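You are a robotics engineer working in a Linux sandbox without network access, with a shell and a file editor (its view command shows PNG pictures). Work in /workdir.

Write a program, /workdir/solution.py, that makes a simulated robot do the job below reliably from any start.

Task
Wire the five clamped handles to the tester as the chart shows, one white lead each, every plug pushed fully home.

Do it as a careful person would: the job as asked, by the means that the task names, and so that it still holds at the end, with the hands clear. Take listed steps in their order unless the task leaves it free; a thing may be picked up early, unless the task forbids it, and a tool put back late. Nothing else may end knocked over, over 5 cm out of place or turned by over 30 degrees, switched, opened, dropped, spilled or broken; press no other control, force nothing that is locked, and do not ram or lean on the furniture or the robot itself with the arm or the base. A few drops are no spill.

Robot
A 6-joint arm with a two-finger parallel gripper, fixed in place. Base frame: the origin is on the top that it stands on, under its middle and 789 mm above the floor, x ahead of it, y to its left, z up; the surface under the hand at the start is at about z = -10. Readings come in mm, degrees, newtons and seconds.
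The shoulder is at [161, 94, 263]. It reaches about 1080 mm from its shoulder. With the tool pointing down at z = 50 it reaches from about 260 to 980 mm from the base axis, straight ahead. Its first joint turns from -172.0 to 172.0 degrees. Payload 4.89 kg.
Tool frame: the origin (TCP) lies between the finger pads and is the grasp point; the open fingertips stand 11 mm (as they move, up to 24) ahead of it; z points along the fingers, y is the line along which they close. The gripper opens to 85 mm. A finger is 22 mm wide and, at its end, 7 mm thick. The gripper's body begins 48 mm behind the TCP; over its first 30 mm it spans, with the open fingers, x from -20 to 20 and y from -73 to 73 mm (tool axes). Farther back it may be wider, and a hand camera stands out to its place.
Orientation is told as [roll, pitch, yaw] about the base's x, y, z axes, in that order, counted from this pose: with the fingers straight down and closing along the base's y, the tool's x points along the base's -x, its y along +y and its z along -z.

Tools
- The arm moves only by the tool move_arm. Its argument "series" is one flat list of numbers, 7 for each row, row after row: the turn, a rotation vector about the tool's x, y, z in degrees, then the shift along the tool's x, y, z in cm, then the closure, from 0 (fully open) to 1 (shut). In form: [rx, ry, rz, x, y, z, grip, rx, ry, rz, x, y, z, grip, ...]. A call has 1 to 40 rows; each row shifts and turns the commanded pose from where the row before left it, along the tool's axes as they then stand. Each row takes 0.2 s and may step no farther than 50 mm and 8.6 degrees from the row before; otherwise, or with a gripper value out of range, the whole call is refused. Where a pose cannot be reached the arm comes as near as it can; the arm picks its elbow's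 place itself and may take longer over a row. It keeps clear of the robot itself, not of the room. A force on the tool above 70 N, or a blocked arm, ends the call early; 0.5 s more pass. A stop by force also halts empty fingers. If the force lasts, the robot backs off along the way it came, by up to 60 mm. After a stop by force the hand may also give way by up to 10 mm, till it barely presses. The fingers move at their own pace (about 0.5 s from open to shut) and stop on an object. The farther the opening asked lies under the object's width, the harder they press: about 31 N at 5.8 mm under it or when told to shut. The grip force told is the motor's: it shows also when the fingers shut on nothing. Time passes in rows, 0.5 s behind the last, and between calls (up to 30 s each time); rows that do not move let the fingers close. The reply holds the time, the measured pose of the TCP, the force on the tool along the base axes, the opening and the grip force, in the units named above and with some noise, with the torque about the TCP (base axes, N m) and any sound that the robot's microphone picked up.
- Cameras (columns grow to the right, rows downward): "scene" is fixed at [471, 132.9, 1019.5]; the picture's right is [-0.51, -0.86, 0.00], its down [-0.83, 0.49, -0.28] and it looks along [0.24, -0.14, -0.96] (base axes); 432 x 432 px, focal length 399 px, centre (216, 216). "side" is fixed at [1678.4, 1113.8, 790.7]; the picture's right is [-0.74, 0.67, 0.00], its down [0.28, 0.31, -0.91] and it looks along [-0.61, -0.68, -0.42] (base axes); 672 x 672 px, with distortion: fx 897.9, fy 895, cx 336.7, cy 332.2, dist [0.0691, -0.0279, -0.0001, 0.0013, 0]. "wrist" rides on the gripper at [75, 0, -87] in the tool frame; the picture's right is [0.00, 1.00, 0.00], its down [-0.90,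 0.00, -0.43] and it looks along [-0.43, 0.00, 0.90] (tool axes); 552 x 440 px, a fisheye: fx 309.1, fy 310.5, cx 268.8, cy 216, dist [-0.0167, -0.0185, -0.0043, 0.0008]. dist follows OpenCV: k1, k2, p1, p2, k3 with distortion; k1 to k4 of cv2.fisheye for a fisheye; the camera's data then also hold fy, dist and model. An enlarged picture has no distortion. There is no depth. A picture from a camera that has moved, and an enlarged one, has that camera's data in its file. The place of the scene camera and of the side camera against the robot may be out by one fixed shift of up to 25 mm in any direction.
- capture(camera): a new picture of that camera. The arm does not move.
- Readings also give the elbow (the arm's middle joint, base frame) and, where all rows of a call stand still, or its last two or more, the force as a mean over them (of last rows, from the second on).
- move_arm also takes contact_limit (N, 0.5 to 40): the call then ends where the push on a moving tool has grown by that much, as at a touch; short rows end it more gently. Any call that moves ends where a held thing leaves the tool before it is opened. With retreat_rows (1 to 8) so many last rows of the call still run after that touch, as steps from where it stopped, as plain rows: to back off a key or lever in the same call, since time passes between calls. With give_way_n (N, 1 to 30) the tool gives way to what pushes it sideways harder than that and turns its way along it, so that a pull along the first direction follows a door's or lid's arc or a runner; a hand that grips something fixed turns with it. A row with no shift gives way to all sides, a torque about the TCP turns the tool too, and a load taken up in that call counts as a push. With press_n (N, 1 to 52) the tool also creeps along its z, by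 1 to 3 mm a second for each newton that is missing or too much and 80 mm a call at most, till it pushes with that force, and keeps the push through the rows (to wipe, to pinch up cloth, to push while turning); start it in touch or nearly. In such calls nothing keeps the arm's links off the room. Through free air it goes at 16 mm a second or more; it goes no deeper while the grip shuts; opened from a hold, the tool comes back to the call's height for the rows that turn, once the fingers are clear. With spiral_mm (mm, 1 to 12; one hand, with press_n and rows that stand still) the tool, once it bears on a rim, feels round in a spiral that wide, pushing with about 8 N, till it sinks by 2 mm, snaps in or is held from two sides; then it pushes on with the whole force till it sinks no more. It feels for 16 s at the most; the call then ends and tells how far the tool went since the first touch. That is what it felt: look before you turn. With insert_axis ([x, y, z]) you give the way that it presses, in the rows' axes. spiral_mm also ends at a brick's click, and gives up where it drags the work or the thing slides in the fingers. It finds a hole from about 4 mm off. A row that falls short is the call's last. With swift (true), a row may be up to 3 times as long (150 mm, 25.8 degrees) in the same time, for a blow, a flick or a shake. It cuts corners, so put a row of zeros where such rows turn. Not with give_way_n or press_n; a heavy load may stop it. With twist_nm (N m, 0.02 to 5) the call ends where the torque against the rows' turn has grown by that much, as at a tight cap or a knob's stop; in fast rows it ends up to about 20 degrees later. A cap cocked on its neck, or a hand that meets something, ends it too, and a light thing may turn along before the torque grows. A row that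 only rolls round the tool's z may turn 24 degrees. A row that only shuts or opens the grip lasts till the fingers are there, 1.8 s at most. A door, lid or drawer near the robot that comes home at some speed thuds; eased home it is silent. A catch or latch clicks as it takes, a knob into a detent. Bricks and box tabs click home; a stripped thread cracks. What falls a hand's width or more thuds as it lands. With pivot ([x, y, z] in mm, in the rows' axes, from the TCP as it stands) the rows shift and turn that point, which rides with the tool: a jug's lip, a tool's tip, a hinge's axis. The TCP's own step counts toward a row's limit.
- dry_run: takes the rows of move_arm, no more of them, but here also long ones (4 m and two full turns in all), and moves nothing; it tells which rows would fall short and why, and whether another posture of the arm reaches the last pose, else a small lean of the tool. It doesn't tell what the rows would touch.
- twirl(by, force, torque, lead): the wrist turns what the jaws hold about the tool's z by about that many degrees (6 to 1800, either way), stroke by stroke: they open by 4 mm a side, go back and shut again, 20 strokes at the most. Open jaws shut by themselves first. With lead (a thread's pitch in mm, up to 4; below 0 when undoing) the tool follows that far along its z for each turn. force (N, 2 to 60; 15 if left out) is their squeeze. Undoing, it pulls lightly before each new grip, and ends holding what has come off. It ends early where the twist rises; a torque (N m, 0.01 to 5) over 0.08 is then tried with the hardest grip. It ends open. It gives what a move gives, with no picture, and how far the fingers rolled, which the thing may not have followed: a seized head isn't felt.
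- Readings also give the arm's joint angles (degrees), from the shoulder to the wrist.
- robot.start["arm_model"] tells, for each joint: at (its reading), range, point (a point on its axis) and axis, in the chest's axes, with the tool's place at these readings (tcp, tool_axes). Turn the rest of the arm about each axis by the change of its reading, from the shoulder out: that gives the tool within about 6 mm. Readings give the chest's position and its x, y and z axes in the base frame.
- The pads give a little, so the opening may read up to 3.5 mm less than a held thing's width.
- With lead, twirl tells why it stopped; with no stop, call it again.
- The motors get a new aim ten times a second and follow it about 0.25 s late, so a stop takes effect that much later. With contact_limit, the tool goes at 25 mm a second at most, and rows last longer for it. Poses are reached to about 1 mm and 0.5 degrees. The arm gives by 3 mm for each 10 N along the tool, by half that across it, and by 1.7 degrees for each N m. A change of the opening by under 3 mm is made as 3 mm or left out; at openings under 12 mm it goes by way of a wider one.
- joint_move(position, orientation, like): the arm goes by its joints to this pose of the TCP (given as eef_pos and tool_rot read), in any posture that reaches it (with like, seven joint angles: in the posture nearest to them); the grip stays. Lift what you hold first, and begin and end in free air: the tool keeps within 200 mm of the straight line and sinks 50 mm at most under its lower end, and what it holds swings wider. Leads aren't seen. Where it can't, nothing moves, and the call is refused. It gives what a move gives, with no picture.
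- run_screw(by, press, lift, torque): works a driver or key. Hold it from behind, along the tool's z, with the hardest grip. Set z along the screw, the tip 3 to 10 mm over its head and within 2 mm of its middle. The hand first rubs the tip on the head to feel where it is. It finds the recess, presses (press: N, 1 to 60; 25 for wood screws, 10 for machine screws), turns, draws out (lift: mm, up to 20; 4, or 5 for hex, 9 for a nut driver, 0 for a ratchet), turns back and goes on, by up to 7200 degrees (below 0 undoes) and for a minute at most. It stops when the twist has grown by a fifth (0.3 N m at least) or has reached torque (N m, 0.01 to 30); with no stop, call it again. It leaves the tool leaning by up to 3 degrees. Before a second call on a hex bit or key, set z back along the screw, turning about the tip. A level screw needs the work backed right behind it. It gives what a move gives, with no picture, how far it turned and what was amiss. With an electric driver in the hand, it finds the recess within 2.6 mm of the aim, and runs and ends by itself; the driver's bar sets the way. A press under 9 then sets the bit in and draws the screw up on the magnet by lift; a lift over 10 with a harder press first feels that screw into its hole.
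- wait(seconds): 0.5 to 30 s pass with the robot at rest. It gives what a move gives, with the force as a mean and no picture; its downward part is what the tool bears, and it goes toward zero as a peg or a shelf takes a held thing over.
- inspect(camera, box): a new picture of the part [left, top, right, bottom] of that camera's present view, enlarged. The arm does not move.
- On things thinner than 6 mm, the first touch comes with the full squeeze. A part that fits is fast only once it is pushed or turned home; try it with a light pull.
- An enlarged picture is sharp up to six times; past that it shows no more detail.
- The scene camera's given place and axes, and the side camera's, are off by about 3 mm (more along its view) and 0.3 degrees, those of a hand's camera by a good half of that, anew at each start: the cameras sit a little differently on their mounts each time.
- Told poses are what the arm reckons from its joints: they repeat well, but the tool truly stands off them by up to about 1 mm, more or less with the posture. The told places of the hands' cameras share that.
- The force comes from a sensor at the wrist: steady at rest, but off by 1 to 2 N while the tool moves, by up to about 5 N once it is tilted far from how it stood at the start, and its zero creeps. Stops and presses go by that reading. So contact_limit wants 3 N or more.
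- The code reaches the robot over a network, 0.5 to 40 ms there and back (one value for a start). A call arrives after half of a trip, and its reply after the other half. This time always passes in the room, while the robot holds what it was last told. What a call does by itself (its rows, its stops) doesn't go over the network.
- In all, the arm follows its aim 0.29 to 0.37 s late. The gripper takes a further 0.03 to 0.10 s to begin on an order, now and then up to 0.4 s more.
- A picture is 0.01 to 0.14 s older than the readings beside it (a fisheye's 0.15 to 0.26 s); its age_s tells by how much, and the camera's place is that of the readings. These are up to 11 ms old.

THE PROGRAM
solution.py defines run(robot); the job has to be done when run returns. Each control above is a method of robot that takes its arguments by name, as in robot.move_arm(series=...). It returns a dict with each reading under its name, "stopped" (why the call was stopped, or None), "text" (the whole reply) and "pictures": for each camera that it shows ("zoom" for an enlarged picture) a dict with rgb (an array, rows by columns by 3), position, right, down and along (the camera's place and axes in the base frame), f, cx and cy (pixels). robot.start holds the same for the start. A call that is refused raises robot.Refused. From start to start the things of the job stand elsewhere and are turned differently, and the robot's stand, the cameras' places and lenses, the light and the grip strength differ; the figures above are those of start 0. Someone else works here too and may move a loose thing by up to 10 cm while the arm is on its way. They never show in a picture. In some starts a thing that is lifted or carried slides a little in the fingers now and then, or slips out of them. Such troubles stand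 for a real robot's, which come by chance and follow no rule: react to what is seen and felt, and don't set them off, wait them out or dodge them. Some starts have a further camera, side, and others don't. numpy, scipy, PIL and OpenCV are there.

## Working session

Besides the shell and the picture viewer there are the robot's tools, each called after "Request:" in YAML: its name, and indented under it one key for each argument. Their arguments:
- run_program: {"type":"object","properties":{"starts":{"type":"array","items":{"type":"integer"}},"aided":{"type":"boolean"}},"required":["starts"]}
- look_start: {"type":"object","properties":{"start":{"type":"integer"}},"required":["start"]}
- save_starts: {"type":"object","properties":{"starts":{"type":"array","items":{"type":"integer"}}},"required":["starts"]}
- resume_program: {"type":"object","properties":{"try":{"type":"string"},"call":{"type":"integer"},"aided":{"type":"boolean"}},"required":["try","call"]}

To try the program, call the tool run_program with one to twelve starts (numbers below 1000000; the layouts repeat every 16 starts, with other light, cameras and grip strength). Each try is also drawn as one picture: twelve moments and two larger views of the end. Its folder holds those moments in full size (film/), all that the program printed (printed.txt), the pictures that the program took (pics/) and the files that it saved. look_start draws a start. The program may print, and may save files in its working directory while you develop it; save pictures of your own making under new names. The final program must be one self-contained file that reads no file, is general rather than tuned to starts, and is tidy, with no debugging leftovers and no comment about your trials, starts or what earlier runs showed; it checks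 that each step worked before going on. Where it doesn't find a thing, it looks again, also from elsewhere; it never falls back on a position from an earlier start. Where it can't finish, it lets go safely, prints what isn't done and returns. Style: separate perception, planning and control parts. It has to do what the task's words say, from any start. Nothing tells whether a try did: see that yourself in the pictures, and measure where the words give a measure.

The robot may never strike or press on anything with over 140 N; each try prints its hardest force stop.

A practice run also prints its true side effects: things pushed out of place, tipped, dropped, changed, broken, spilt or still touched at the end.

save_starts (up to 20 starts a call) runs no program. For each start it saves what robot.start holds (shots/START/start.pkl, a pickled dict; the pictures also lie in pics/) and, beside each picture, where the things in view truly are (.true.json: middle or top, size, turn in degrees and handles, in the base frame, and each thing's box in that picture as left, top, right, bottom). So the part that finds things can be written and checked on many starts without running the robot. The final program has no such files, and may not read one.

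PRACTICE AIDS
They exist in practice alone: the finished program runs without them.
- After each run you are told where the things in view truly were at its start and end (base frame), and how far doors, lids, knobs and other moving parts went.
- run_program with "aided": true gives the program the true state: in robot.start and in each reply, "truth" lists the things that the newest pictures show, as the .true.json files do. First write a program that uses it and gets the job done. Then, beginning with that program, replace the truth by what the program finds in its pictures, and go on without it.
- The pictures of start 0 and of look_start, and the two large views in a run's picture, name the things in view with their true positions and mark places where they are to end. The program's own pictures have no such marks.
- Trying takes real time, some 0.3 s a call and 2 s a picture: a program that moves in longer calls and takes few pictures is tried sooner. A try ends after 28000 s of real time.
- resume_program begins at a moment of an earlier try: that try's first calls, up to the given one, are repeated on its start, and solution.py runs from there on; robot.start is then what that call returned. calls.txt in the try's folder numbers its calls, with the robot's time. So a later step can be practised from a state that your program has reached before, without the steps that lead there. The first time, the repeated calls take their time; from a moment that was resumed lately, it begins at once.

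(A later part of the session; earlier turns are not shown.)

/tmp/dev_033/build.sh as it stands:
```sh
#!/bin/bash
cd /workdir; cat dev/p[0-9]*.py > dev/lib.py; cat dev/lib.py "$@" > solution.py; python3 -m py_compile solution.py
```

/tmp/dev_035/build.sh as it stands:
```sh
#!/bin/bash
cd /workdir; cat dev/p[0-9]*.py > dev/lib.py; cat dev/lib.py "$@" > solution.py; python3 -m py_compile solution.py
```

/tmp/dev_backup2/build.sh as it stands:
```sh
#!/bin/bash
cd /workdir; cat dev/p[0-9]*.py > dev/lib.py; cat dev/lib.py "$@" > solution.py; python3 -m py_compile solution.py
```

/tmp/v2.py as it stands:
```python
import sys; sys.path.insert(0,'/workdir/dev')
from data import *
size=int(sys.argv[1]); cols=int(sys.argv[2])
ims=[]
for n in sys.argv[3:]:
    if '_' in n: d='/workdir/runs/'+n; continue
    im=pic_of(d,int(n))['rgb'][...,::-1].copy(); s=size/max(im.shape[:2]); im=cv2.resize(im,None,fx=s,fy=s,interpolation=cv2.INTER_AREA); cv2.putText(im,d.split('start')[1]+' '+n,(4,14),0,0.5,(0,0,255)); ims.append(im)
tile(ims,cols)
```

Request:
resume_program:
  try: "040_start104"
  call: 223

```text
start 104: the program ran to its end; ended at 796 s after 124 calls; force stops 0; side effects: none; picture: runs/043_start104/film.png
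truly, at the start (base frame, mm): white lead middle [660.0, -800.0, -5.0]; white plug middle [755.0, -749.0, -2.0], turned 129.0 degrees; white plug middle [730.0, -718.0, -2.0], turned 129.0 degrees; white lead middle [562.0, -810.0, -5.0]; white plug middle [657.0, -715.0, -2.0], turned 122.0 degrees; white plug middle [599.0, -778.0, -2.0], turned 131.0 degrees; white lead middle [529.0, -675.0, -5.0]; white plug middle [605.0, -589.0, -2.0], turned 124.0 degrees; white plug middle [603.0, -642.0, -2.0], turned 160.0 degrees; white lead middle [253.0, -375.0, -6.0]; white plug middle [355.0, -302.0, -2.0], turned 144.0 degrees; white plug middle [295.0, -296.0, -2.0], turned 135.0 degrees; white lead middle [156.0, -231.0, -5.0]; white plug middle [274.0, -240.0, -2.0], turned 114.0 degrees; white plug middle [225.0, -141.0, -2.0], turned 88.0 degrees
truly, at the end (base frame, mm): white lead middle [660.0, -800.0, -5.0]; white plug middle [755.0, -749.0, -2.0], turned 129.0 degrees; white plug middle [730.0, -718.0, -2.0], turned 129.0 degrees; white lead middle [562.0, -810.0, -5.0]; white plug middle [657.0, -715.0, -2.0], turned 122.0 degrees; white plug middle [599.0, -778.0, -2.0], turned 131.0 degrees; white lead middle [361.0, -435.0, 51.0]; white plug middle [405.0, -519.0, 54.0], turned 100.0 degrees; white plug middle [319.0, -280.0, 0.0], turned -146.0 degrees; white lead middle [359.0, -518.0, 123.0]; white plug middle [288.0, -540.0, 185.0], turned -49.0 degrees; white plug middle [443.0, -565.0, 54.0], turned 121.0 degrees; white lead middle [410.0, -635.0, 119.0]; white plug middle [366.0, -631.0, 185.0], turned 73.0 degrees; white plug middle [482.0, -610.0, 54.0], turned 31.0 degrees
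```

```bash
cd /workdir && grep -E "ring_|gap_over|look_for_tail|SETB|unplug" runs/043_start104/log.txt | sed 's/^ *//' | cut -c1-120; python3 /tmp/v2.py 260 7 043_start104 $(ls runs/043_start104 | grep -E "(wrist_(come|run)|side).*pkl$" | cut -c2-4)
```

```text
<ring_is_clear @2 True  
<gap_over_port @36 0.00  
<ring_is_clear @36 False  
><unplug @49 True  
<look_for_tail @53 ([ 390.1 -336.2   -2.1] False) aim [-255.  110.] [-148.9  107.9] 
<look_for_tail @55 ([ 323.8 -241.5   -2.1] True) aim [-329.3  111.5] [-263.9  119. ] 
<ring_is_clear @58 True  
<gap_over_port @77 2.16  
<ring_is_clear @77 False  
><unplug @90 True  
<look_for_tail @94 ([ 367.9 -299.9   -2.1] False) aim [-255.  110.] [-190.8  114.6] 
<look_for_tail @96 ([ 353.8 -286.2   -2.1] True) aim [-299.9  106.8] [-210.4  112.7] 
<look_for_tail @99 ([ 333.1 -269.4   -2.1] True) aim [-331.2  104.9] [-236.6  108. ] 
<ring_is_clear @103 True  
<gap_over_port @121 0.34  
<ring_is_clear @121 True  
```

View /workdir/v/a.png

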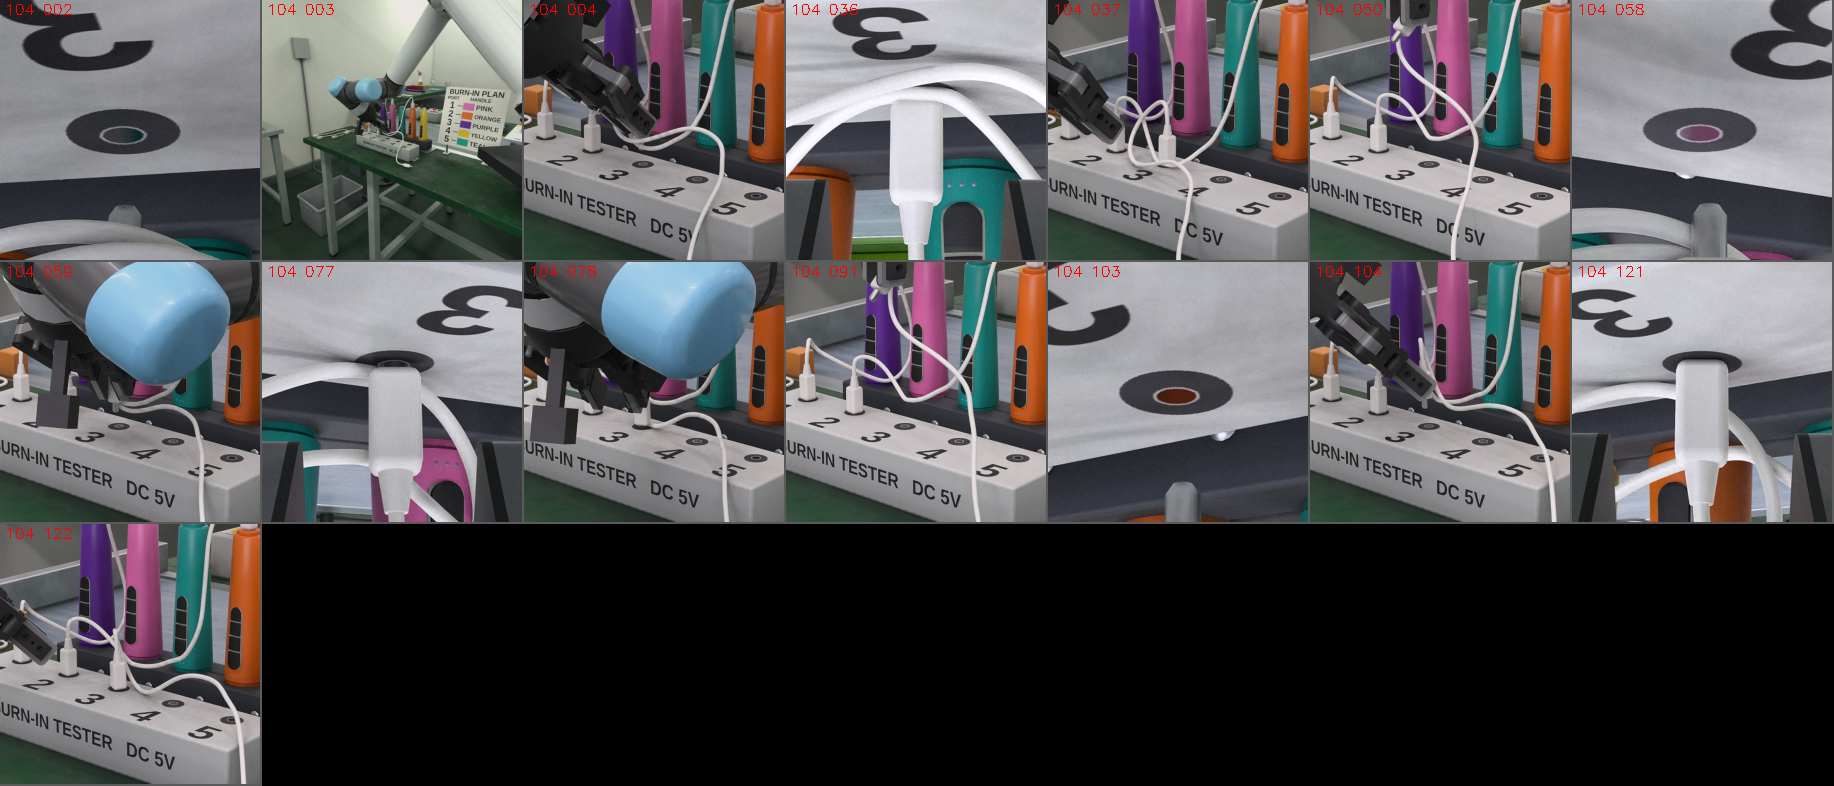

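```bash
cd /workdir; dev/build.sh dev/dbg.py && python3 -c "import ast;ast.parse(open('solution.py').read())"
```

```text
(no output)
```

Request:
run_program:
  starts: [73,78,99,105,106,107,108,109,110,111,112,113]

```text
start 73: the program ran to its end; ended at 893 s after 436 calls; force stops 0; side effects: none; picture: runs/044_start73/film.png
truly, at the start (base frame, mm): white lead middle [1040.0, 53.0, -2.0]; white plug middle [1063.0, 165.0, 2.0], turned 173.0 degrees; white plug middle [1007.0, 152.0, 2.0], turned -171.0 degrees; white lead middle [940.0, 6.0, -2.0]; white plug middle [991.0, 101.0, 2.0], turned 162.0 degrees; white plug middle [953.0, 113.0, 2.0], turned 162.0 degrees; white lead middle [924.0, 79.0, -1.0]; white plug middle [904.0, 185.0, 2.0], turned -159.0 degrees; white plug middle [867.0, 171.0, 2.0], turned -159.0 degrees; white lead middle [457.0, -23.0, -1.0]; white plug middle [462.0, 72.0, 2.0], turned -161.0 degrees; white plug middle [437.0, 90.0, 2.0], turned 178.0 degrees; white lead middle [419.0, 31.0, -2.0]; white plug middle [391.0, 135.0, 2.0], turned -154.0 degrees; white plug middle [355.0, 118.0, 2.0], turned -154.0 degrees
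truly, at the end (base frame, mm): white lead middle [600.0, 13.0, 153.0]; white plug middle [676.0, -35.0, 189.0], turned -178.0 degrees; white plug middle [553.0, 63.0, 58.0], turned 171.0 degrees; white lead middle [533.0, 24.0, 149.0]; white plug middle [555.0, -38.0, 189.0], turned 21.0 degrees; white plug middle [613.0, 65.0, 58.0], turned 171.0 degrees; white lead middle [717.0, 25.0, 162.0]; white plug middle [795.0, -32.0, 189.0], turned -178.0 degrees; white plug middle [673.0, 66.0, 58.0], turned 171.0 degrees; white lead middle [644.0, 2.0, 126.0]; white plug middle [615.0, -38.0, 189.0], turned 2.0 degrees; white plug middle [733.0, 68.0, 58.0], turned -99.0 degrees; white lead middle [720.0, 17.0, 131.0]; white plug middle [735.0, -34.0, 189.0], turned 2.0 degrees; white plug middle [793.0, 70.0, 58.0], turned 171.0 degrees

start 78: the program ran to its end; ended at 942 s after 404 calls; force stops 0; side effects: none; picture: runs/044_start78/film.png
truly, at the start (base frame, mm): white lead middle [661.0, -788.0, -3.0]; white plug middle [745.0, -725.0, 0.0], turned 127.0 degrees; white plug middle [724.0, -700.0, 0.0], turned 144.0 degrees; white lead middle [525.0, -762.0, -4.0]; white plug middle [654.0, -728.0, 0.0], turned 91.0 degrees; white plug middle [580.0, -729.0, 0.0], turned 100.0 degrees; white lead middle [574.0, -609.0, -3.0]; white plug middle [675.0, -552.0, 0.0], turned 142.0 degrees; white plug middle [581.0, -488.0, 0.0], turned 168.0 degrees; white lead middle [228.0, -355.0, -4.0]; white plug middle [284.0, -312.0, 0.0], turned 161.0 degrees; white plug middle [275.0, -246.0, 0.0], turned -179.0 degrees; white lead middle [160.0, -174.0, -3.0]; white plug middle [243.0, -242.0, 0.0], turned 57.0 degrees; white plug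 middle [278.0, -166.0, 0.0], turned 89.0 degrees; finished handle number eleven minus button middle [-139.0, -383.0, 27.0], slid to -0.0 (shut 0.0, open 1.0)
truly, at the end (base frame, mm): white lead middle [339.0, -456.0, 161.0]; white plug middle [338.0, -556.0, 187.0], turned 133.0 degrees; white plug middle [331.0, -399.0, 56.0], turned 123.0 degrees; white lead middle [279.0, -420.0, 131.0]; white plug middle [257.0, -468.0, 187.0], turned -27.0 degrees; white plug middle [372.0, -443.0, 56.0], turned 122.0 degrees; white lead middle [419.0, -600.0, 124.0]; white plug middle [379.0, -600.0, 187.0], turned 134.0 degrees; white plug middle [494.0, -575.0, 56.0], turned 123.0 degrees; white lead middle [388.0, -537.0, 169.0]; white plug middle [420.0, -644.0, 187.0], turned -137.0 degrees; white plug middle [413.0, -487.0, 56.0], turned 125.0 degrees; white lead middle [365.0, -475.0, 141.0]; white plug middle [297.0, -512.0, 187.0], turned 43.0 degrees; white plug middle [453.0, -531.0, 56.0], turned 122.0 degrees
truly, parts that move: finished handle number eleven minus button slides from 0 (shut) to 1 (open) mm: -0 at the start, -0 to -0 on the way, -0 at the end; finished handle number eleven power button slides from 0 (shut) to 1 (open) mm: -0 at the start, -0 to -0 on the way, -0 at the end; finished handle number eleven plus button slides from 0 (shut) to 1 (open) mm: -0 at the start, -0 to -0 on the way, -0 at the end

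start 99: the program ran to its end; ended at 1034 s after 497 calls; force stops 0; side effects: none; picture: runs/044_start99/film.png
truly, at the start (base frame, mm): white lead middle [694.0, -779.0, -1.0]; white plug middle [782.0, -725.0, 2.0], turned 104.0 degrees; white plug middle [759.0, -697.0, 2.0], turned 145.0 degrees; white lead middle [647.0, -723.0, -1.0]; white plug middle [698.0, -638.0, 2.0], turned 157.0 degrees; white plug middle [692.0, -620.0, 2.0], turned 148.0 degrees; white lead middle [650.0, -567.0, 2.0]; white plug middle [740.0, -514.0, 5.0], turned 82.0 degrees; white plug middle [691.0, -513.0, 2.0], turned 66.0 degrees; white lead middle [265.0, -415.0, 2.0]; white plug middle [338.0, -323.0, 2.0], turned 177.0 degrees; white plug middle [268.0, -315.0, 2.0], turned 171.0 degrees; white lead middle [271.0, -274.0, -1.0]; white plug middle [308.0, -185.0, 2.0], turned 180.0 degrees; white plug middle [298.0, -163.0, 2.0], turned 164.0 degrees; finished handle number eleven minus button middle [-91.0, -420.0, 30.0], slid to -0.0 (shut 0.0, open 1.0)
truly, at the end (base frame, mm): white lead middle [410.0, -451.0, 159.0]; white plug middle [400.0, -548.0, 189.0], turned 138.0 degrees; white plug middle [378.0, -393.0, 58.0], turned -52.0 degrees; white lead middle [339.0, -406.0, 146.0]; white plug middle [310.0, -469.0, 189.0], turned -22.0 degrees; white plug middle [423.0, -433.0, 58.0], turned 128.0 degrees; white lead middle [458.0, -545.0, 169.0]; white plug middle [468.0, -473.0, 58.0], turned 128.0 degrees; white plug middle [489.0, -629.0, 189.0], turned 108.0 degrees; white lead middle [419.0, -475.0, 132.0]; white plug middle [355.0, -508.0, 189.0], turned -41.0 degrees; white plug middle [512.0, -513.0, 58.0], turned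 128.0 degrees; white lead middle [485.0, -611.0, 139.0]; white plug middle [557.0, -553.0, 58.0], turned 128.0 degrees; white plug middle [444.0, -589.0, 189.0], turned -42.0 degrees
truly, parts that move: finished handle number eleven minus button slides from 0 (shut) to 1 (open) mm: -0 at the start, -0 to -0 on the way, -0 at the end; finished handle number eleven power button slides from 0 (shut) to 1 (open) mm: -0 at the start, -0 to -0 on the way, -0 at the end; finished handle number eleven plus button slides from 0 (shut) to 1 (open) mm: -0 at the start, -0 to -0 on the way, -0 at the end

start 105: the program ran to its end; ended at 1180 s after 559 calls; force stops 0; side effects: none; picture: runs/044_start105/film.png
truly, at the start (base frame, mm): white lead middle [1039.0, 53.0, -2.0]; white plug middle [1064.0, 166.0, 2.0], turned 167.0 degrees; white plug middle [1006.0, 151.0, 2.0], turned -167.0 degrees; white lead middle [940.0, 6.0, -2.0]; white plug middle [991.0, 101.0, 2.0], turned 162.0 degrees; white plug middle [953.0, 113.0, 2.0], turned 162.0 degrees; white lead middle [924.0, 79.0, -1.0]; white plug middle [904.0, 185.0, 2.0], turned -159.0 degrees; white plug middle [867.0, 171.0, 2.0], turned -159.0 degrees; white lead middle [458.0, -23.0, -1.0]; white plug middle [462.0, 70.0, 2.0], turned -155.0 degrees; white plug middle [437.0, 90.0, 2.0], turned 178.0 degrees; white lead middle [419.0, 31.0, -2.0]; white plug middle [391.0, 135.0, 2.0], turned -154.0 degrees; white plug middle [355.0, 118.0, 2.0], turned -154.0 degrees; finished handle number eleven minus button middle [230.0, -279.0, 29.0], slid to -0.0 (shut 0.0, open 1.0)
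truly, at the end (base frame, mm): white lead middle [588.0, 18.0, 165.0]; white plug middle [675.0, -35.0, 189.0], turned -88.0 degrees; white plug middle [552.0, 63.0, 58.0], turned 25.0 degrees; white lead middle [561.0, 20.0, 117.0]; white plug middle [555.0, -38.0, 189.0], turned -67.0 degrees; white plug middle [613.0, 65.0, 58.0], turned 81.0 degrees; white lead middle [693.0, 18.0, 189.0]; white plug middle [795.0, -32.0, 189.0], turned 2.0 degrees; white plug middle [673.0, 66.0, 58.0], turned 172.0 degrees; white lead middle [643.0, 3.0, 130.0]; white plug middle [615.0, -37.0, 189.0], turned 2.0 degrees; white plug middle [733.0, 68.0, 58.0], turned -98.0 degrees; white lead middle [719.0, 16.0, 132.0]; white plug middle [735.0, -34.0, 189.0], turned 2.0 degrees; white plug middle [793.0, 70.0, 58.0], turned 171.0 degrees
truly, parts that move: finished handle number eleven minus button slides from 0 (shut) to 1 (open) mm: -0 at the start, -0 to -0 on the way, -0 at the end; finished handle number eleven power button slides from 0 (shut) to 1 (open) mm: -0 at the start, -0 to -0 on the way, -0 at the end; finished handle number eleven plus button slides from 0 (shut) to 1 (open) mm: -0 at the start, -0 to -0 on the way, -0 at the end

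start 106: the program ran to its end; ended at 921 s after 428 calls; force stops 0; side effects: none; picture: runs/044_start106/film.png
truly, at the start (base frame, mm): white lead middle [933.0, -138.0, -1.0]; white plug middle [943.0, -27.0, 3.0], turned -170.0 degrees; white plug middle [907.0, -48.0, 3.0], turned 169.0 degrees; white lead middle [996.0, -73.0, -1.0]; white plug middle [1029.0, 22.0, 3.0], turned 142.0 degrees; white plug middle [979.0, 35.0, 3.0], turned 171.0 degrees; white lead middle [846.0, -68.0, -1.0]; white plug middle [880.0, 37.0, 3.0], turned 178.0 degrees; white plug middle [762.0, 24.0, 3.0], turned -160.0 degrees; white lead middle [467.0, -51.0, 1.0]; white plug middle [439.0, 30.0, 3.0], turned -117.0 degrees; white plug middle [462.0, 38.0, 3.0], turned -140.0 degrees; white lead middle [244.0, -76.0, -1.0]; white plug middle [342.0, -28.0, 3.0], turned 125.0 degrees; white plug middle [317.0, 3.0, 3.0], turned 135.0 degrees
truly, at the end (base frame, mm): white lead middle [535.0, -157.0, 131.0]; white plug middle [585.0, -79.0, 59.0], turned 163.0 degrees; white plug middle [517.0, -176.0, 190.0], turned 105.0 degrees; white lead middle [562.0, -123.0, 162.0]; white plug middle [637.0, -185.0, 190.0], turned 176.0 degrees; white plug middle [525.0, -75.0, 59.0], turned 166.0 degrees; white lead middle [729.0, -165.0, 128.0]; white plug middle [697.0, -189.0, 190.0], turned 176.0 degrees; white plug middle [764.0, -92.0, 59.0], turned 166.0 degrees; white lead middle [708.0, -120.0, 163.0]; white plug middle [757.0, -193.0, 190.0], turned -5.0 degrees; white plug middle [645.0, -83.0, 59.0], turned -105.0 degrees; white lead middle [677.0, -121.0, 166.0]; white plug middle [704.0, -88.0, 59.0], turned 167.0 degrees; white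 plug middle [578.0, -181.0, 190.0], turned 176.0 degrees

start 107: the program ran to its end; ended at 824 s after 398 calls; force stops 0; side effects: none; picture: runs/044_start107/film.png
truly, at the start (base frame, mm): white lead middle [757.0, -653.0, -4.0]; white plug middle [859.0, -641.0, -1.0], turned 115.0 degrees; white plug middle [835.0, -556.0, -1.0], turned 125.0 degrees; white lead middle [678.0, -627.0, -4.0]; white plug middle [739.0, -603.0, -1.0], turned 138.0 degrees; white plug middle [776.0, -531.0, -1.0], turned 126.0 degrees; white lead middle [633.0, -605.0, -3.0]; white plug middle [686.0, -557.0, -1.0], turned 142.0 degrees; white plug middle [729.0, -515.0, -1.0], turned 122.0 degrees; white lead middle [316.0, -290.0, -4.0]; white plug middle [362.0, -180.0, -1.0], turned 142.0 degrees; white plug middle [387.0, -244.0, -1.0], turned 166.0 degrees; white lead middle [184.0, -348.0, -4.0]; white plug middle [275.0, -274.0, -1.0], turned 135.0 degrees; white plug middle [212.0, -251.0, -1.0], turned 162.0 degrees
truly, at the end (base frame, mm): white lead middle [403.0, -442.0, 142.0]; white plug middle [412.0, -523.0, 186.0], turned 141.0 degrees; white plug middle [384.0, -369.0, 55.0], turned 130.0 degrees; white lead middle [346.0, -379.0, 155.0]; white plug middle [319.0, -447.0, 186.0], turned -20.0 degrees; white plug middle [430.0, -407.0, 55.0], turned 130.0 degrees; white lead middle [528.0, -534.0, 152.0]; white plug middle [504.0, -600.0, 186.0], turned 50.0 degrees; white plug middle [476.0, -445.0, 55.0], turned 131.0 degrees; white lead middle [420.0, -470.0, 136.0]; white plug middle [523.0, -483.0, 55.0], turned 130.0 degrees; white plug middle [365.0, -485.0, 186.0], turned 140.0 degrees; white lead middle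 [479.0, -513.0, 128.0]; white plug middle [458.0, -561.0, 186.0], turned -39.0 degrees; white plug middle [569.0, -521.0, 55.0], turned 130.0 degrees

start 108: the program ran to its end; ended at 940 s after 434 calls; force stops 0; side effects: none; picture: runs/044_start108/film.png
truly, at the start (base frame, mm): white lead middle [655.0, -728.0, -5.0]; white plug middle [695.0, -618.0, -3.0], turned 140.0 degrees; white plug middle [702.0, -667.0, -2.0], turned 117.0 degrees; white lead middle [705.0, -670.0, -7.0]; white plug middle [804.0, -624.0, -3.0], turned 128.0 degrees; white plug middle [779.0, -592.0, -3.0], turned 128.0 degrees; white lead middle [634.0, -638.0, -2.0]; white plug middle [693.0, -550.0, -3.0], turned 148.0 degrees; white plug middle [731.0, -695.0, -1.0], turned 41.0 degrees; white lead middle [328.0, -331.0, -6.0]; white plug middle [455.0, -308.0, -3.0], turned 89.0 degrees; white plug middle [349.0, -230.0, -3.0], turned 143.0 degrees; white lead middle [107.0, -346.0, -7.0]; white plug middle [201.0, -302.0, -3.0], turned 118.0 degrees; white plug middle [152.0, -237.0, -3.0], turned 146.0 degrees
truly, at the end (base frame, mm): white lead middle [392.0, -435.0, 164.0]; white plug middle [367.0, -386.0, 53.0], turned -142.0 degrees; white plug middle [387.0, -542.0, 184.0], turned 138.0 degrees; white lead middle [323.0, -399.0, 138.0]; white plug middle [298.0, -460.0, 184.0], turned -21.0 degrees; white plug middle [411.0, -426.0, 53.0], turned 128.0 degrees; white lead middle [444.0, -552.0, 169.0]; white plug middle [455.0, -467.0, 52.0], turned 128.0 degrees; white plug middle [475.0, -623.0, 184.0], turned 48.0 degrees; white lead middle [461.0, -550.0, 130.0]; white plug middle [544.0, -548.0, 53.0], turned 127.0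 degrees; white plug middle [431.0, -582.0, 184.0], turned 139.0 degrees; white lead middle [416.0, -476.0, 137.0]; white plug middle [500.0, -507.0, 53.0], turned 129.0 degrees; white plug middle [342.0, -501.0, 184.0], turned 138.0 degrees

start 109: the program ran to its end; ended at 9 s after 7 calls; force stops 0; side effects: none; picture: runs/044_start109/film.png
truly, at the start (base frame, mm): white lead middle [1038.0, -185.0, -2.0]; white plug middle [1057.0, -61.0, 0.0], turned 171.0 degrees; white plug middle [1026.0, -106.0, 1.0], turned -172.0 degrees; white lead middle [986.0, -191.0, -1.0]; white plug middle [1002.0, -78.0, 1.0], turned 180.0 degrees; white plug middle [911.0, -108.0, 0.0], turned -135.0 degrees; white lead middle [869.0, -125.0, -3.0]; white plug middle [866.0, -11.0, 0.0], turned -179.0 degrees; white plug middle [820.0, -37.0, 0.0], turned -146.0 degrees; white lead middle [464.0, -97.0, 4.0]; white plug middle [518.0, 18.0, 0.0], turned -168.0 degrees; white plug middle [451.0, -32.0, 0.0], turned 146.0 degrees; white lead middle [401.0, -110.0, -3.0]; white plug middle [395.0, 6.0, 0.0], turned -177.0 degrees; white plug middle [359.0, -23.0, 0.0], turned -150.0 degrees; finished handle number eleven minus button middle [161.0, -401.0, 28.0], slid to -0.0 (shut 0.0, open 1.0)
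truly, at the end (base frame, mm): white lead middle [1038.0, -185.0, -2.0]; white plug middle [1057.0, -61.0, 0.0], turned 171.0 degrees; white plug middle [1026.0, -106.0, 1.0], turned -172.0 degrees; white lead middle [986.0, -191.0, -1.0]; white plug middle [1002.0, -78.0, 1.0], turned 180.0 degrees; white plug middle [911.0, -108.0, 0.0], turned -135.0 degrees; white lead middle [869.0, -125.0, -3.0]; white plug middle [866.0, -11.0, 0.0], turned -179.0 degrees; white plug middle [820.0, -37.0, 0.0], turned -146.0 degrees; white lead middle [464.0, -97.0, 4.0]; white plug middle [518.0, 18.0, 0.0], turned -168.0 degrees; white plug middle [451.0, -32.0, 0.0], turned 146.0 degrees; white lead middle [401.0, -110.0, -3.0]; white plug middle [395.0, 6.0, 0.0], turned -177.0 degrees; white plug middle [359.0, -23.0, 0.0], turned -150.0 degrees; finished handle number eleven minus button middle [161.0, -401.0, 28.0], slid to -0.0 (shut 0.0, open 1.0)
truly, parts that move: finished handle number eleven minus button slides from 0 (shut) to 1 (open) mm: -0 at the start, -0 to -0 on the way, -0 at the end
Not done: ports [1, 2, 3, 4, 5] are not wired, because the tester was not found.

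start 110: the program ran to its end; ended at 1039 s after 440 calls; force stops 0; side effects: none; picture: runs/044_start110/film.png
truly, at the start (base frame, mm): white lead middle [660.0, -789.0, -3.0]; white plug middle [744.0, -726.0, 0.0], turned 126.0 degrees; white plug middle [724.0, -700.0, 0.0], turned 144.0 degrees; white lead middle [527.0, -761.0, -4.0]; white plug middle [653.0, -728.0, 0.0], turned 91.0 degrees; white plug middle [585.0, -722.0, 0.0], turned 106.0 degrees; white lead middle [574.0, -609.0, -3.0]; white plug middle [674.0, -553.0, 0.0], turned 142.0 degrees; white plug middle [581.0, -488.0, 0.0], turned 168.0 degrees; white lead middle [229.0, -356.0, -4.0]; white plug middle [282.0, -314.0, 0.0], turned 160.0 degrees; white plug middle [275.0, -245.0, 0.0], turned -172.0 degrees; white lead middle [161.0, -175.0, -3.0]; white plug middle [243.0, -243.0, 0.0], turned 57.0 degrees; white plug middle [278.0, -167.0, 0.0], turned 90.0 degrees
truly, at the end (base frame, mm): white lead middle [303.0, -449.0, 184.0]; white plug middle [337.0, -557.0, 187.0], turned -48.0 degrees; white plug middle [331.0, -399.0, 56.0], turned 123.0 degrees; white lead middle [308.0, -425.0, 131.0]; white plug middle [256.0, -468.0, 187.0], turned 153.0 degrees; white plug middle [371.0, -443.0, 56.0], turned 123.0 degrees; white lead middle [415.0, -584.0, 122.0]; white plug middle [379.0, -600.0, 187.0], turned 133.0 degrees; white plug middle [494.0, -575.0, 56.0], turned 123.0 degrees; white lead middle [382.0, -543.0, 163.0]; white plug middle [419.0, -645.0, 187.0], turned -138.0 degrees; white plug middle [412.0, -487.0, 56.0], turned 122.0 degrees; white lead middle [360.0, -487.0, 131.0]; white plug middle [297.0, -512.0, 187.0], turned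 -48.0 degrees; white plug middle [453.0, -531.0, 56.0], turned 122.0 degrees

start 111: the program ran to its end; ended at 1057 s after 493 calls; force stops 0; side effects: none; picture: runs/044_start111/film.png
truly, at the start (base frame, mm): white lead middle [991.0, -220.0, 1.0]; white plug middle [996.0, -103.0, 3.0], turned -159.0 degrees; white plug middle [976.0, -138.0, 4.0], turned 170.0 degrees; white lead middle [941.0, -142.0, 2.0]; white plug middle [978.0, -42.0, 3.0], turned 168.0 degrees; white plug middle [939.0, -33.0, 3.0], turned 169.0 degrees; white lead middle [875.0, -126.0, 0.0]; white plug middle [865.0, -3.0, 3.0], turned -136.0 degrees; white plug middle [809.0, -60.0, 3.0], turned -173.0 degrees; white lead middle [411.0, -83.0, 1.0]; white plug middle [458.0, 17.0, 3.0], turned 165.0 degrees; white plug middle [421.0, 22.0, 3.0], turned 165.0 degrees; white lead middle [347.0, -107.0, 0.0]; white plug middle [349.0, -3.0, 3.0], turned -171.0 degrees; white plug middle [309.0, -2.0, 3.0], turned -169.0 degrees; finished handle number eleven minus button middle [149.0, -402.0, 27.0], slid to -0.0 (shut 0.0, open 1.0)
truly, at the end (base frame, mm): white lead middle [560.0, -151.0, 164.0]; white plug middle [626.0, -227.0, 190.0], turned 174.0 degrees; white plug middle [519.0, -112.0, 59.0], turned 163.0 degrees; white lead middle [516.0, -165.0, 128.0]; white plug middle [507.0, -213.0, 190.0], turned -167.0 degrees; white plug middle [578.0, -119.0, 59.0], turned 163.0 degrees; white lead middle [659.0, -164.0, 192.0]; white plug middle [745.0, -242.0, 190.0], turned -6.0 degrees; white plug middle [638.0, -126.0, 59.0], turned 163.0 degrees; white lead middle [598.0, -157.0, 139.0]; white plug middle [698.0, -133.0, 59.0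], turned -17.0 degrees; white plug middle [566.0, -220.0, 190.0], turned 173.0 degrees; white lead middle [737.0, -230.0, 142.0]; white plug middle [757.0, -141.0, 59.0], turned 163.0 degrees; white plug middle [685.0, -235.0, 190.0], turned -7.0 degrees
truly, parts that move: finished handle number eleven minus button slides from 0 (shut) to 1 (open) mm: -0 at the start, -0 to -0 on the way, -0 at the end; finished handle number eleven power button slides from 0 (shut) to 1 (open) mm: -0 at the start, -0 to -0 on the way, -0 at the end; finished handle number eleven plus button slides from 0 (shut) to 1 (open) mm: -0 at the start, -0 to -0 on the way, -0 at the end

start 112: the program ran to its end; ended at 823 s after 388 calls; force stops 0; side effects: none; picture: runs/044_start112/film.png
truly, at the start (base frame, mm): white lead middle [1053.0, 21.0, -7.0]; white plug middle [1012.0, 135.0, -3.0], turned -154.0 degrees; white plug middle [1017.0, 99.0, -3.0], turned -172.0 degrees; white lead middle [1014.0, -43.0, -7.0]; white plug middle [1001.0, 72.0, -3.0], turned -172.0 degrees; white plug middle [922.0, 7.0, -3.0], turned -109.0 degrees; white lead middle [919.0, 3.0, -5.0]; white plug middle [908.0, 120.0, -3.0], turned -148.0 degrees; white plug middle [836.0, 71.0, -3.0], turned -170.0 degrees; white lead middle [442.0, -88.0, -7.0]; white plug middle [467.0, 3.0, -3.0], turned -145.0 degrees; white plug middle [409.0, 10.0, -3.0], turned -174.0 degrees; white lead middle [337.0, 11.0, -6.0]; white plug middle [452.0, 50.0, -3.0], turned 119.0 degrees; white plug middle [392.0, 80.0, -3.0], turned 132.0 degrees
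truly, at the end (base frame, mm): white lead middle [571.0, -70.0, 186.0]; white plug middle [546.0, -26.0, 53.0], turned -7.0 degrees; white plug middle [672.0, -119.0, 184.0], turned -177.0 degrees; white lead middle [530.0, -58.0, 146.0]; white plug middle [552.0, -128.0, 184.0], turned 24.0 degrees; white plug middle [606.0, -22.0, 53.0], turned 173.0 degrees; white lead middle [753.0, -39.0, 156.0]; white plug middle [792.0, -112.0, 184.0], turned 93.0 degrees; white plug middle [666.0, -19.0, 53.0], turned 173.0 degrees; white lead middle [677.0, -73.0, 133.0]; white plug middle [612.0, -123.0, 184.0], turned -177.0 degrees; white plug middle [726.0, -15.0, 53.0], turned 171.0 degrees; white lead middle [738.0, -61.0, 129.0]; white plug middle [732.0, -116.0, 184.0], turned -86.0 degrees; white plug middle [786.0, -11.0, 53.0], turned 173.0 degrees

start 113: the program ran to its end; ended at 960 s after 450 calls; force stops 0; side effects: none; picture: runs/044_start113/film.png
truly, at the start (base frame, mm): white lead middle [682.0, -787.0, -3.0]; white plug middle [772.0, -755.0, 0.0], turned 139.0 degrees; white plug middle [762.0, -701.0, 0.0], turned 142.0 degrees; white lead middle [633.0, -685.0, -2.0]; white plug middle [741.0, -640.0, 0.0], turned 99.0 degrees; white plug middle [693.0, -612.0, 0.0], turned 124.0 degrees; white lead middle [569.0, -685.0, -1.0]; white plug middle [624.0, -632.0, 1.0], turned 116.0 degrees; white plug middle [657.0, -610.0, 0.0], turned 111.0 degrees; white lead middle [236.0, -373.0, -3.0]; white plug middle [323.0, -315.0, 0.0], turned 111.0 degrees; white plug middle [287.0, -303.0, 0.0], turned 148.0 degrees; white lead middle [107.0, -369.0, -4.0]; white plug middle [182.0, -323.0, 0.0], turned 147.0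 degrees; white plug middle [174.0, -266.0, 0.0], turned 119.0 degrees
truly, at the end (base frame, mm): white lead middle [344.0, -476.0, 158.0]; white plug middle [349.0, -573.0, 187.0], turned 132.0 degrees; white plug middle [342.0, -415.0, 56.0], turned 124.0 degrees; white lead middle [319.0, -447.0, 135.0]; white plug middle [383.0, -459.0, 56.0], turned 124.0 degrees; white plug middle [267.0, -485.0, 187.0], turned 154.0 degrees; white lead middle [390.0, -563.0, 166.0]; white plug middle [424.0, -503.0, 56.0], turned 105.0 degrees; white plug middle [431.0, -660.0, 187.0], turned 133.0 degrees; white lead middle [369.0, -504.0, 125.0]; white plug middle [308.0, -529.0, 187.0], turned -46.0 degrees; white plug middle [465.0, -547.0, 56.0], turned 123.0 degrees; white lead middle [433.0, -646.0, 139.0]; white plug middle [390.0, -616.0, 187.0], turned 115.0 degrees; white plug middle [506.0, -591.0, 56.0], turned -52.0 degrees
```

```bash
cd /workdir; cat dev/p2_rig.py; sed -n '/^def round_spots/,$p' dev/p1_view.py; ls runs/044_start109/*.pkl; python3 /tmp/v2.py 640 3 044_start109 3 5 7
```

```text
# ---- the rig -------------------------------------------------------------------------

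PORT_HEIGHT = 50.0
PORT_RING = 10.0        # the radius of the dark ring round a port
HANDLE_HEIGHT = 182.0
FRONT = 170.0           # how far the bench's front edge lies from the ports


class Bench(Pose):
    """Bench coordinates: the origin is on the top under the middle port, x runs along the
    ports away from the robot, y from the handles towards the bench's front edge."""

    @classmethod
    def under(cls, ports):
        middle = np.mean(ports, axis=0)
        along = unit(level(ports[0] - ports[-1]))
        return cls(middle - PORT_HEIGHT * UP, axes_from(UP, along * np.sign(along @ middle)))

    def chart(self):
        """The chart's frame: the middle of its lower edge, with y out of its face."""
        return self.carrying(Pose(np.array([-303.0, -115.0, 25.0]), turn([1, 0, 0], 12)))

    def fixtures(self):
        """What is fixed round the tester."""
        return [Box(self, (-900, -900, -60), (440, FRONT, 0)),       # top
                Box(self, (-155, -22, 0), (155, 52, 50)),            # tester
                Box(self, (-173, -4, 0), (173, 34, 6)),              # its flanges
                Box(self, (-155, -126, 0), (155, -78, 47)),          # clamp
                Box(self, (-173, -134, 0), (173, -68, 6)),           # its flanges
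                Box(self, (-136, -118, 0), (136, -86, 181)),         # handles
                Box(self.chart(), (-127, -8, -25), (127, 2, 254)),
                Box(self, (-232, -150, 0), (-200, -88, 6)),          # the chart's feet
                Box(self, (-406, -150, 0), (-374, -88, 6)),
                Box(self, (-900, -500, 0), (440, -150, 18)),         # conveyor
                Box(self, (300, -177, 0), (335, -148, 45)),          # its light barrier
                Box(self, (370, -500, 0), (440, -150, 60)),          # its end stop
                Box(self, (-690, -260, 0), (-590, -150, 1500)),      # mast beside the robot
                Box(ORIGIN, (-155, -320, 50), (155, 132, 95)),       # robot's plate
                Box(ORIGIN, (-110, -110, 0), (110, 110, 50))]        # and its foot

    def wired_places(self):
        """Where the plugs stand that are plugged in, and the gap that their cords span."""
        rows = [Box(self, (-130, y - 8, z), (130, y + 8, z + 30))
                for y, z in ((0, PORT_HEIGHT), (-102, HANDLE_HEIGHT))]
        return rows + [Box(self, (-150, -78, 0), (150, -22, PLUG_WIDTH))]


@dataclass
class Survey:
    """The sockets, each row from left to right as read from the front, the handles' colours
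    and the correction of the hand camera's mounting."""
    ports: np.ndarray
    handles: np.ndarray
    colours: np.ndarray
    correction: Pose


def survey_sockets(spots, bench):
    """Fits a Survey to the spots of several views; None if they do not settle it."""
    sightings = []
    for groups in (match_spots([s for s in spots if s.on_white], 9.0, bench.p[2] + PORT_HEIGHT),
                   match_spots([s for s in spots if s.on_colour], 3.0, bench.p[2] + HANDLE_HEIGHT)):
        sightings += sorted(groups[:5], key=lambda group: -bench.local(triangulate(group))[0])
    if len(sightings) < 10:
        return None

    def unpack(x):
        turned = Rotation.from_rotvec(x[3:6], degrees=True).as_matrix()
        return Pose(x[:3], turned), x[6:].reshape(-1, 3)

    def misses(x):
        correction, sockets = unpack(x)
        pixels = [s.view.pixels_of(s.view.told.carrying(correction).local(socket)) - s.pixel
                  for socket, group in zip(sockets, sightings) for s in group]
        return np.concatenate([np.ravel(pixels) / 0.4, x[:3] / 2.0, x[3:6] / 0.2])

    guess = np.ravel([triangulate(group) for group in sightings])
    fit = least_squares(misses, np.concatenate([np.zeros(6), guess]), loss="soft_l1")
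    correction, sockets = unpack(fit.x)
    crooked = max(norm(row - np.linspace(row[0], row[-1], 5)).max() for row in np.split(sockets, 2))
    if np.median(np.abs(fit.fun)) > 1.5 or crooked > 6:
        return None
    colours = [np.median([s.surround for s in group], axis=0) for group in sightings[5:]]
    return Survey(sockets[:5], sockets[5:], np.array(colours), correction)


def chart_colours(view, bench):
    """The colours of the chart's five swatches from port 1 down, or None."""
    x, z = np.meshgrid(np.arange(-170, 171), np.arange(290, -30, -1))
    face = view.colours(bench.chart().world(np.stack([x, 0 * x, z], axis=-1))).astype(float)
    paper = np.percentile(face[70:250, 80:260].reshape(-1, 3), 70, axis=0)
    face = cv2.GaussianBlur(face, (0, 0), 0.7) * 200 / np.maximum(paper, 1)
    white = (saturation(face) < 0.2) & (face.min(-1) > 130)
    patches, count = ndimage.label(ndimage.binary_opening(
        (saturation(face) > 0.25) & (face.max(-1) > 70), np.ones((9, 9))))
    swatches = []
    for i in range(1, count + 1):
        patch = patches == i
        border = ndimage.maximum_filter(patch, 13) & ~ndimage.maximum_filter(patch, 5)
        if 400 < patch.sum() < 2500 and white[border].mean() > 0.6:
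            swatches.append((x[patch].mean(), np.median(face[patch], axis=0) * paper / 200))
    if len(swatches) != 5 or np.ptp([across for across, _ in swatches]) > 30:
        return None
    return np.array([colour for _, colour in swatches])


def pair_by_colour(swatches, handles):
    """For each swatch, the number of the handle of its hue."""
    def hues(colours):
        return cv2.cvtColor(np.float32([colours]), cv2.COLOR_RGB2HSV)[0, :, 0]

    apart = (hues(swatches)[:, None] - hues(handles) + 180) % 360 - 180
    return linear_sum_assignment(apart ** 2)[1]


def round_spots(view):
    """All dark spots that are circles when seen from straight above."""
    height = view.pose.p[2] - 100
    gain = 2
    value = cv2.resize(cv2.GaussianBlur(view.rgb.max(2), (0, 0), 0.6), None, fx=gain, fy=gain,
                       interpolation=cv2.INTER_CUBIC)
    groups = []
    for threshold in range(50, 240, 12):
        outlines, family = cv2.findContours((value < threshold).astype(np.uint8),
                                            cv2.RETR_CCOMP, cv2.CHAIN_APPROX_NONE)
        for i, outline in enumerate(outlines):
            if family[0, i, 3] >= 0 or not 18 <= len(outline) <= 1500:
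                continue
            pixels = (outline[:, 0] + 0.5) / gain - 0.5
            if view.rays(pixels[0])[2] > -0.25:
                continue
            rim = view.at_height(pixels, height)[:, :2]
            mean = rim.mean(0)
            fit = np.linalg.lstsq(np.column_stack([2 * (rim - mean), np.ones(len(rim))]),
                                  norm(rim - mean) ** 2, rcond=None)[0]
            centre = mean + fit[:2]
            radii = norm(rim - centre)
            if radii.std() > 0.075 * radii.mean() or norm(fit[:2]) > 0.3 * radii.mean():
                continue
            circle = np.append(centre, radii.mean())
            group = next((g for g in groups if norm(g[-1][:2] - centre) < 0.4 * circle[2]
                          and circle[2] < 1.4 * g[-1][2]), None)
            if group is None:
                groups.append([circle])
            else:
                group.append(circle)
    circles = [np.median(group, axis=0) for group in groups if len(group) >= 2]
    return [Spot(view, np.array([x, y, height]), radius) for x, y, radius in circles]


def port_row(view):
    """The pixels of the straightest even row of five like spots on white, or None."""
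    spots = [spot for spot in round_spots(view) if spot.on_white]
    best, best_error = None, 0.12
    places = np.array([s.place for s in spots])
    radii = np.array([s.radius for s in spots])
    for a, b in itertools.combinations(spots, 2):
        pitch, radius = norm(a.place - b.place) / 4, (a.radius + b.radius) / 2
        if not 5 < pitch / radius < 11:
            continue
        misses = norm(np.linspace(a.place, b.place, 5)[:, None] - places) / pitch
        misses[:, np.abs(np.log(radii / radius)) > 0.3] = 1
        error = misses.min(1).max()
        if error < best_error:
            best, best_error = np.array([spots[i].pixel for i in misses.argmin(1)]), error
    return best


def triangulate(spots):
    """The point nearest to the lines of sight of spots from several views."""
    across = [np.eye(3) - np.outer(spot.ray, spot.ray) for spot in spots]
    return np.linalg.solve(sum(across), sum(a @ s.view.pose.p for a, s in zip(across, spots)))


def match_spots(spots, radius, height):
    """Groups the spots that show, in three views or more, one and the same socket of about
    this radius and height. The best groups come first."""
    eyes, rays = np.array([s.view.pose.p for s in spots]), np.array([s.ray for s in spots])
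    sizes = np.array([s.radius for s in spots]) / 100
    matches = []
    for a, b in itertools.combinations(spots, 2):
        if a.view is b.view or angle_between(a.ray, b.ray) < 15:
            continue
        point = triangulate([a, b])
        misses = norm(np.cross(point - eyes, rays))
        fits = (misses < 6) & (np.abs(sizes * (eyes[:, 2] - point[2]) / radius - 1) < 0.35)
        best_of_view = {spots[i].view: i for i in np.argsort(-misses) if fits[i]}
        members = list(best_of_view.values())
        if len(members) >= 3 and abs(point[2] - height) < 50:
            matches.append((len(members) - misses[members].mean() / 6, point, members))
    groups = []
    for _, point, members in sorted(matches, key=lambda match: -match[0]):
        if all(norm(point - other) > 20 and not set(members) & set(taken)
               for other, taken in groups):
            groups.append((point, members))
    return [[spots[i] for i in members] for _, members in groups]


runs/044_start109/s003_scene_find_ports.pkl
runs/044_start109/s005_scene_find_ports.pkl
runs/044_start109/s007_scene_find_ports.pkl
runs/044_start109/start.pkl
```

View /workdir/v/a.png

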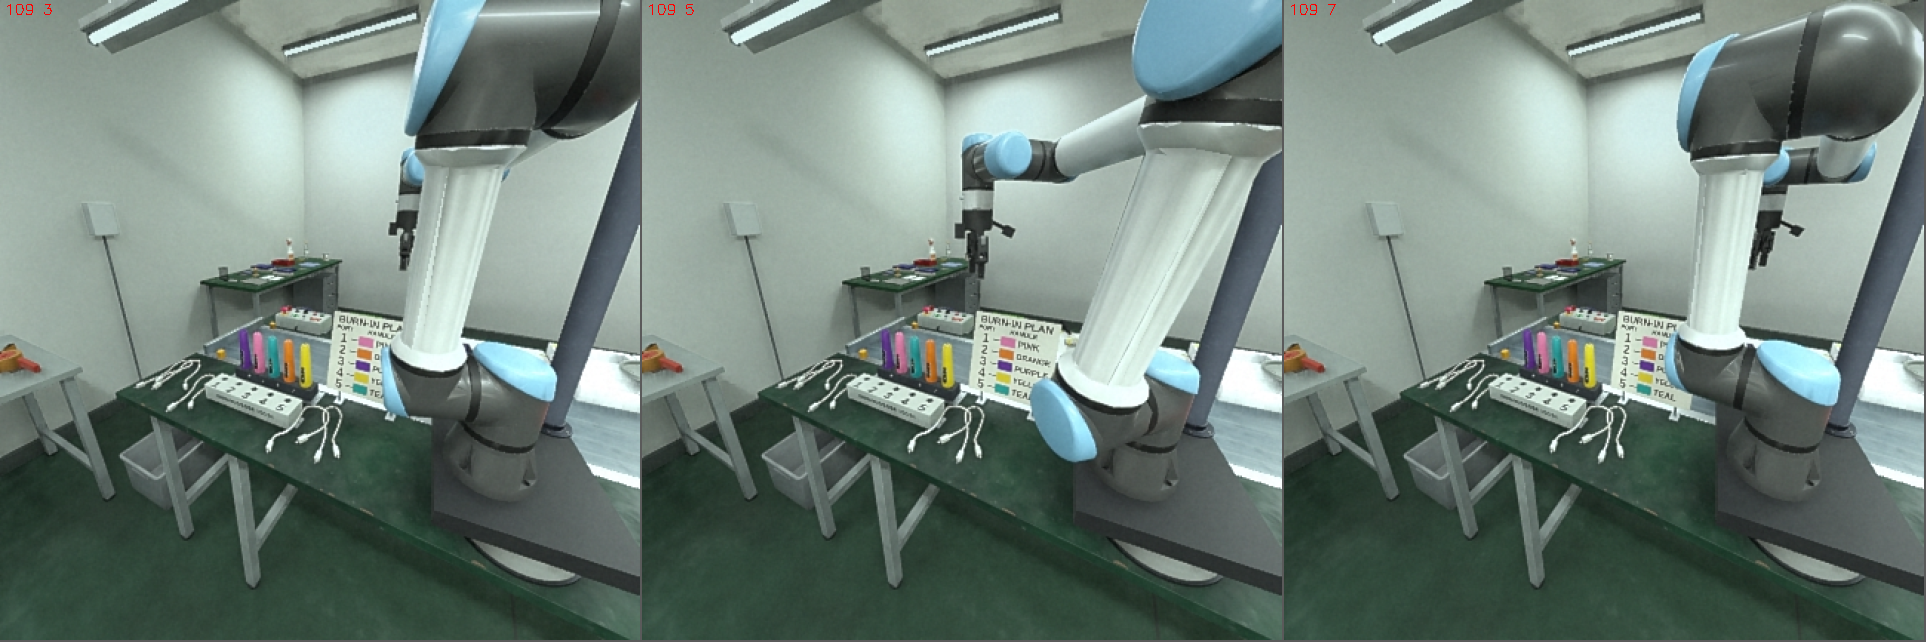

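Request:
save_starts:
  starts: [200,201,202,203,204,205,206,207,208,209,210,211,212,213,214,215,216,217,218,219]

```text
shots/200: start.pkl, pics/000_scene.true.json, pics/000_wrist.true.json, pics/000_side.true.json
shots/201: start.pkl, pics/000_scene.true.json, pics/000_wrist.true.json, pics/000_side.true.json
shots/202: start.pkl, pics/000_scene.true.json, pics/000_wrist.true.json, pics/000_side.true.json
shots/203: start.pkl, pics/000_scene.true.json, pics/000_wrist.true.json, pics/000_side.true.json
shots/204: start.pkl, pics/000_scene.true.json, pics/000_wrist.true.json, pics/000_side.true.json
shots/205: start.pkl, pics/000_scene.true.json, pics/000_wrist.true.json, pics/000_side.true.json
shots/206: start.pkl, pics/000_scene.true.json, pics/000_wrist.true.json, pics/000_side.true.json
shots/207: start.pkl, pics/000_scene.true.json, pics/000_wrist.true.json, pics/000_side.true.json
shots/208: start.pkl, pics/000_scene.true.json, pics/000_wrist.true.json, pics/000_side.true.json
shots/209: start.pkl, pics/000_scene.true.json, pics/000_wrist.true.json, pics/000_side.true.json
shots/210: start.pkl, pics/000_scene.true.json, pics/000_wrist.true.json, pics/000_side.true.json
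shots/211: start.pkl, pics/000_scene.true.json, pics/000_wrist.true.json, pics/000_side.true.json
shots/212: start.pkl, pics/000_scene.true.json, pics/000_wrist.true.json, pics/000_side.true.json
shots/213: start.pkl, pics/000_scene.true.json, pics/000_wrist.true.json, pics/000_side.true.json
shots/214: start.pkl, pics/000_scene.true.json, pics/000_wrist.true.json, pics/000_side.true.json
shots/215: start.pkl, pics/000_scene.true.json, pics/000_wrist.true.json, pics/000_side.true.json
shots/216: start.pkl, pics/000_scene.true.json, pics/000_wrist.true.json, pics/000_side.true.json
shots/217: start.pkl, pics/000_scene.true.json, pics/000_wrist.true.json, pics/000_side.true.json
shots/218: start.pkl, pics/000_scene.true.json, pics/000_wrist.true.json, pics/000_side.true.json
shots/219: start.pkl, pics/000_scene.true.json, pics/000_wrist.true.json, pics/000_side.true.json
```

Request:
save_starts:
  starts: [500001,500002,500003,500004,500005,500006,500007,500008,500009,500010,500011,500012,500013,500014,500015,500016,500017,500018,500019,500020]

```text
shots/500001: start.pkl, pics/000_scene.true.json, pics/000_wrist.true.json, pics/000_side.true.json
shots/500002: start.pkl, pics/000_scene.true.json, pics/000_wrist.true.json, pics/000_side.true.json
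shots/500003: start.pkl, pics/000_scene.true.json, pics/000_wrist.true.json, pics/000_side.true.json
shots/500004: start.pkl, pics/000_scene.true.json, pics/000_wrist.true.json, pics/000_side.true.json
shots/500005: start.pkl, pics/000_scene.true.json, pics/000_wrist.true.json, pics/000_side.true.json
shots/500006: start.pkl, pics/000_scene.true.json, pics/000_wrist.true.json, pics/000_side.true.json
shots/500007: start.pkl, pics/000_scene.true.json, pics/000_wrist.true.json, pics/000_side.true.json
shots/500008: start.pkl, pics/000_scene.true.json, pics/000_wrist.true.json, pics/000_side.true.json
shots/500009: start.pkl, pics/000_scene.true.json, pics/000_wrist.true.json, pics/000_side.true.json
shots/500010: start.pkl, pics/000_scene.true.json, pics/000_wrist.true.json, pics/000_side.true.json
shots/500011: start.pkl, pics/000_scene.true.json, pics/000_wrist.true.json, pics/000_side.true.json
shots/500012: start.pkl, pics/000_scene.true.json, pics/000_wrist.true.json, pics/000_side.true.json
shots/500013: start.pkl, pics/000_scene.true.json, pics/000_wrist.true.json, pics/000_side.true.json
shots/500014: start.pkl, pics/000_scene.true.json, pics/000_wrist.true.json, pics/000_side.true.json
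shots/500015: start.pkl, pics/000_scene.true.json, pics/000_wrist.true.json, pics/000_side.true.json
shots/500016: start.pkl, pics/000_scene.true.json, pics/000_wrist.true.json, pics/000_side.true.json
shots/500017: start.pkl, pics/000_scene.true.json, pics/000_wrist.true.json, pics/000_side.true.json
shots/500018: start.pkl, pics/000_scene.true.json, pics/000_wrist.true.json, pics/000_side.true.json
shots/500019: start.pkl, pics/000_scene.true.json, pics/000_wrist.true.json, pics/000_side.true.json
shots/500020: start.pkl, pics/000_scene.true.json, pics/000_wrist.true.json, pics/000_side.true.json
```

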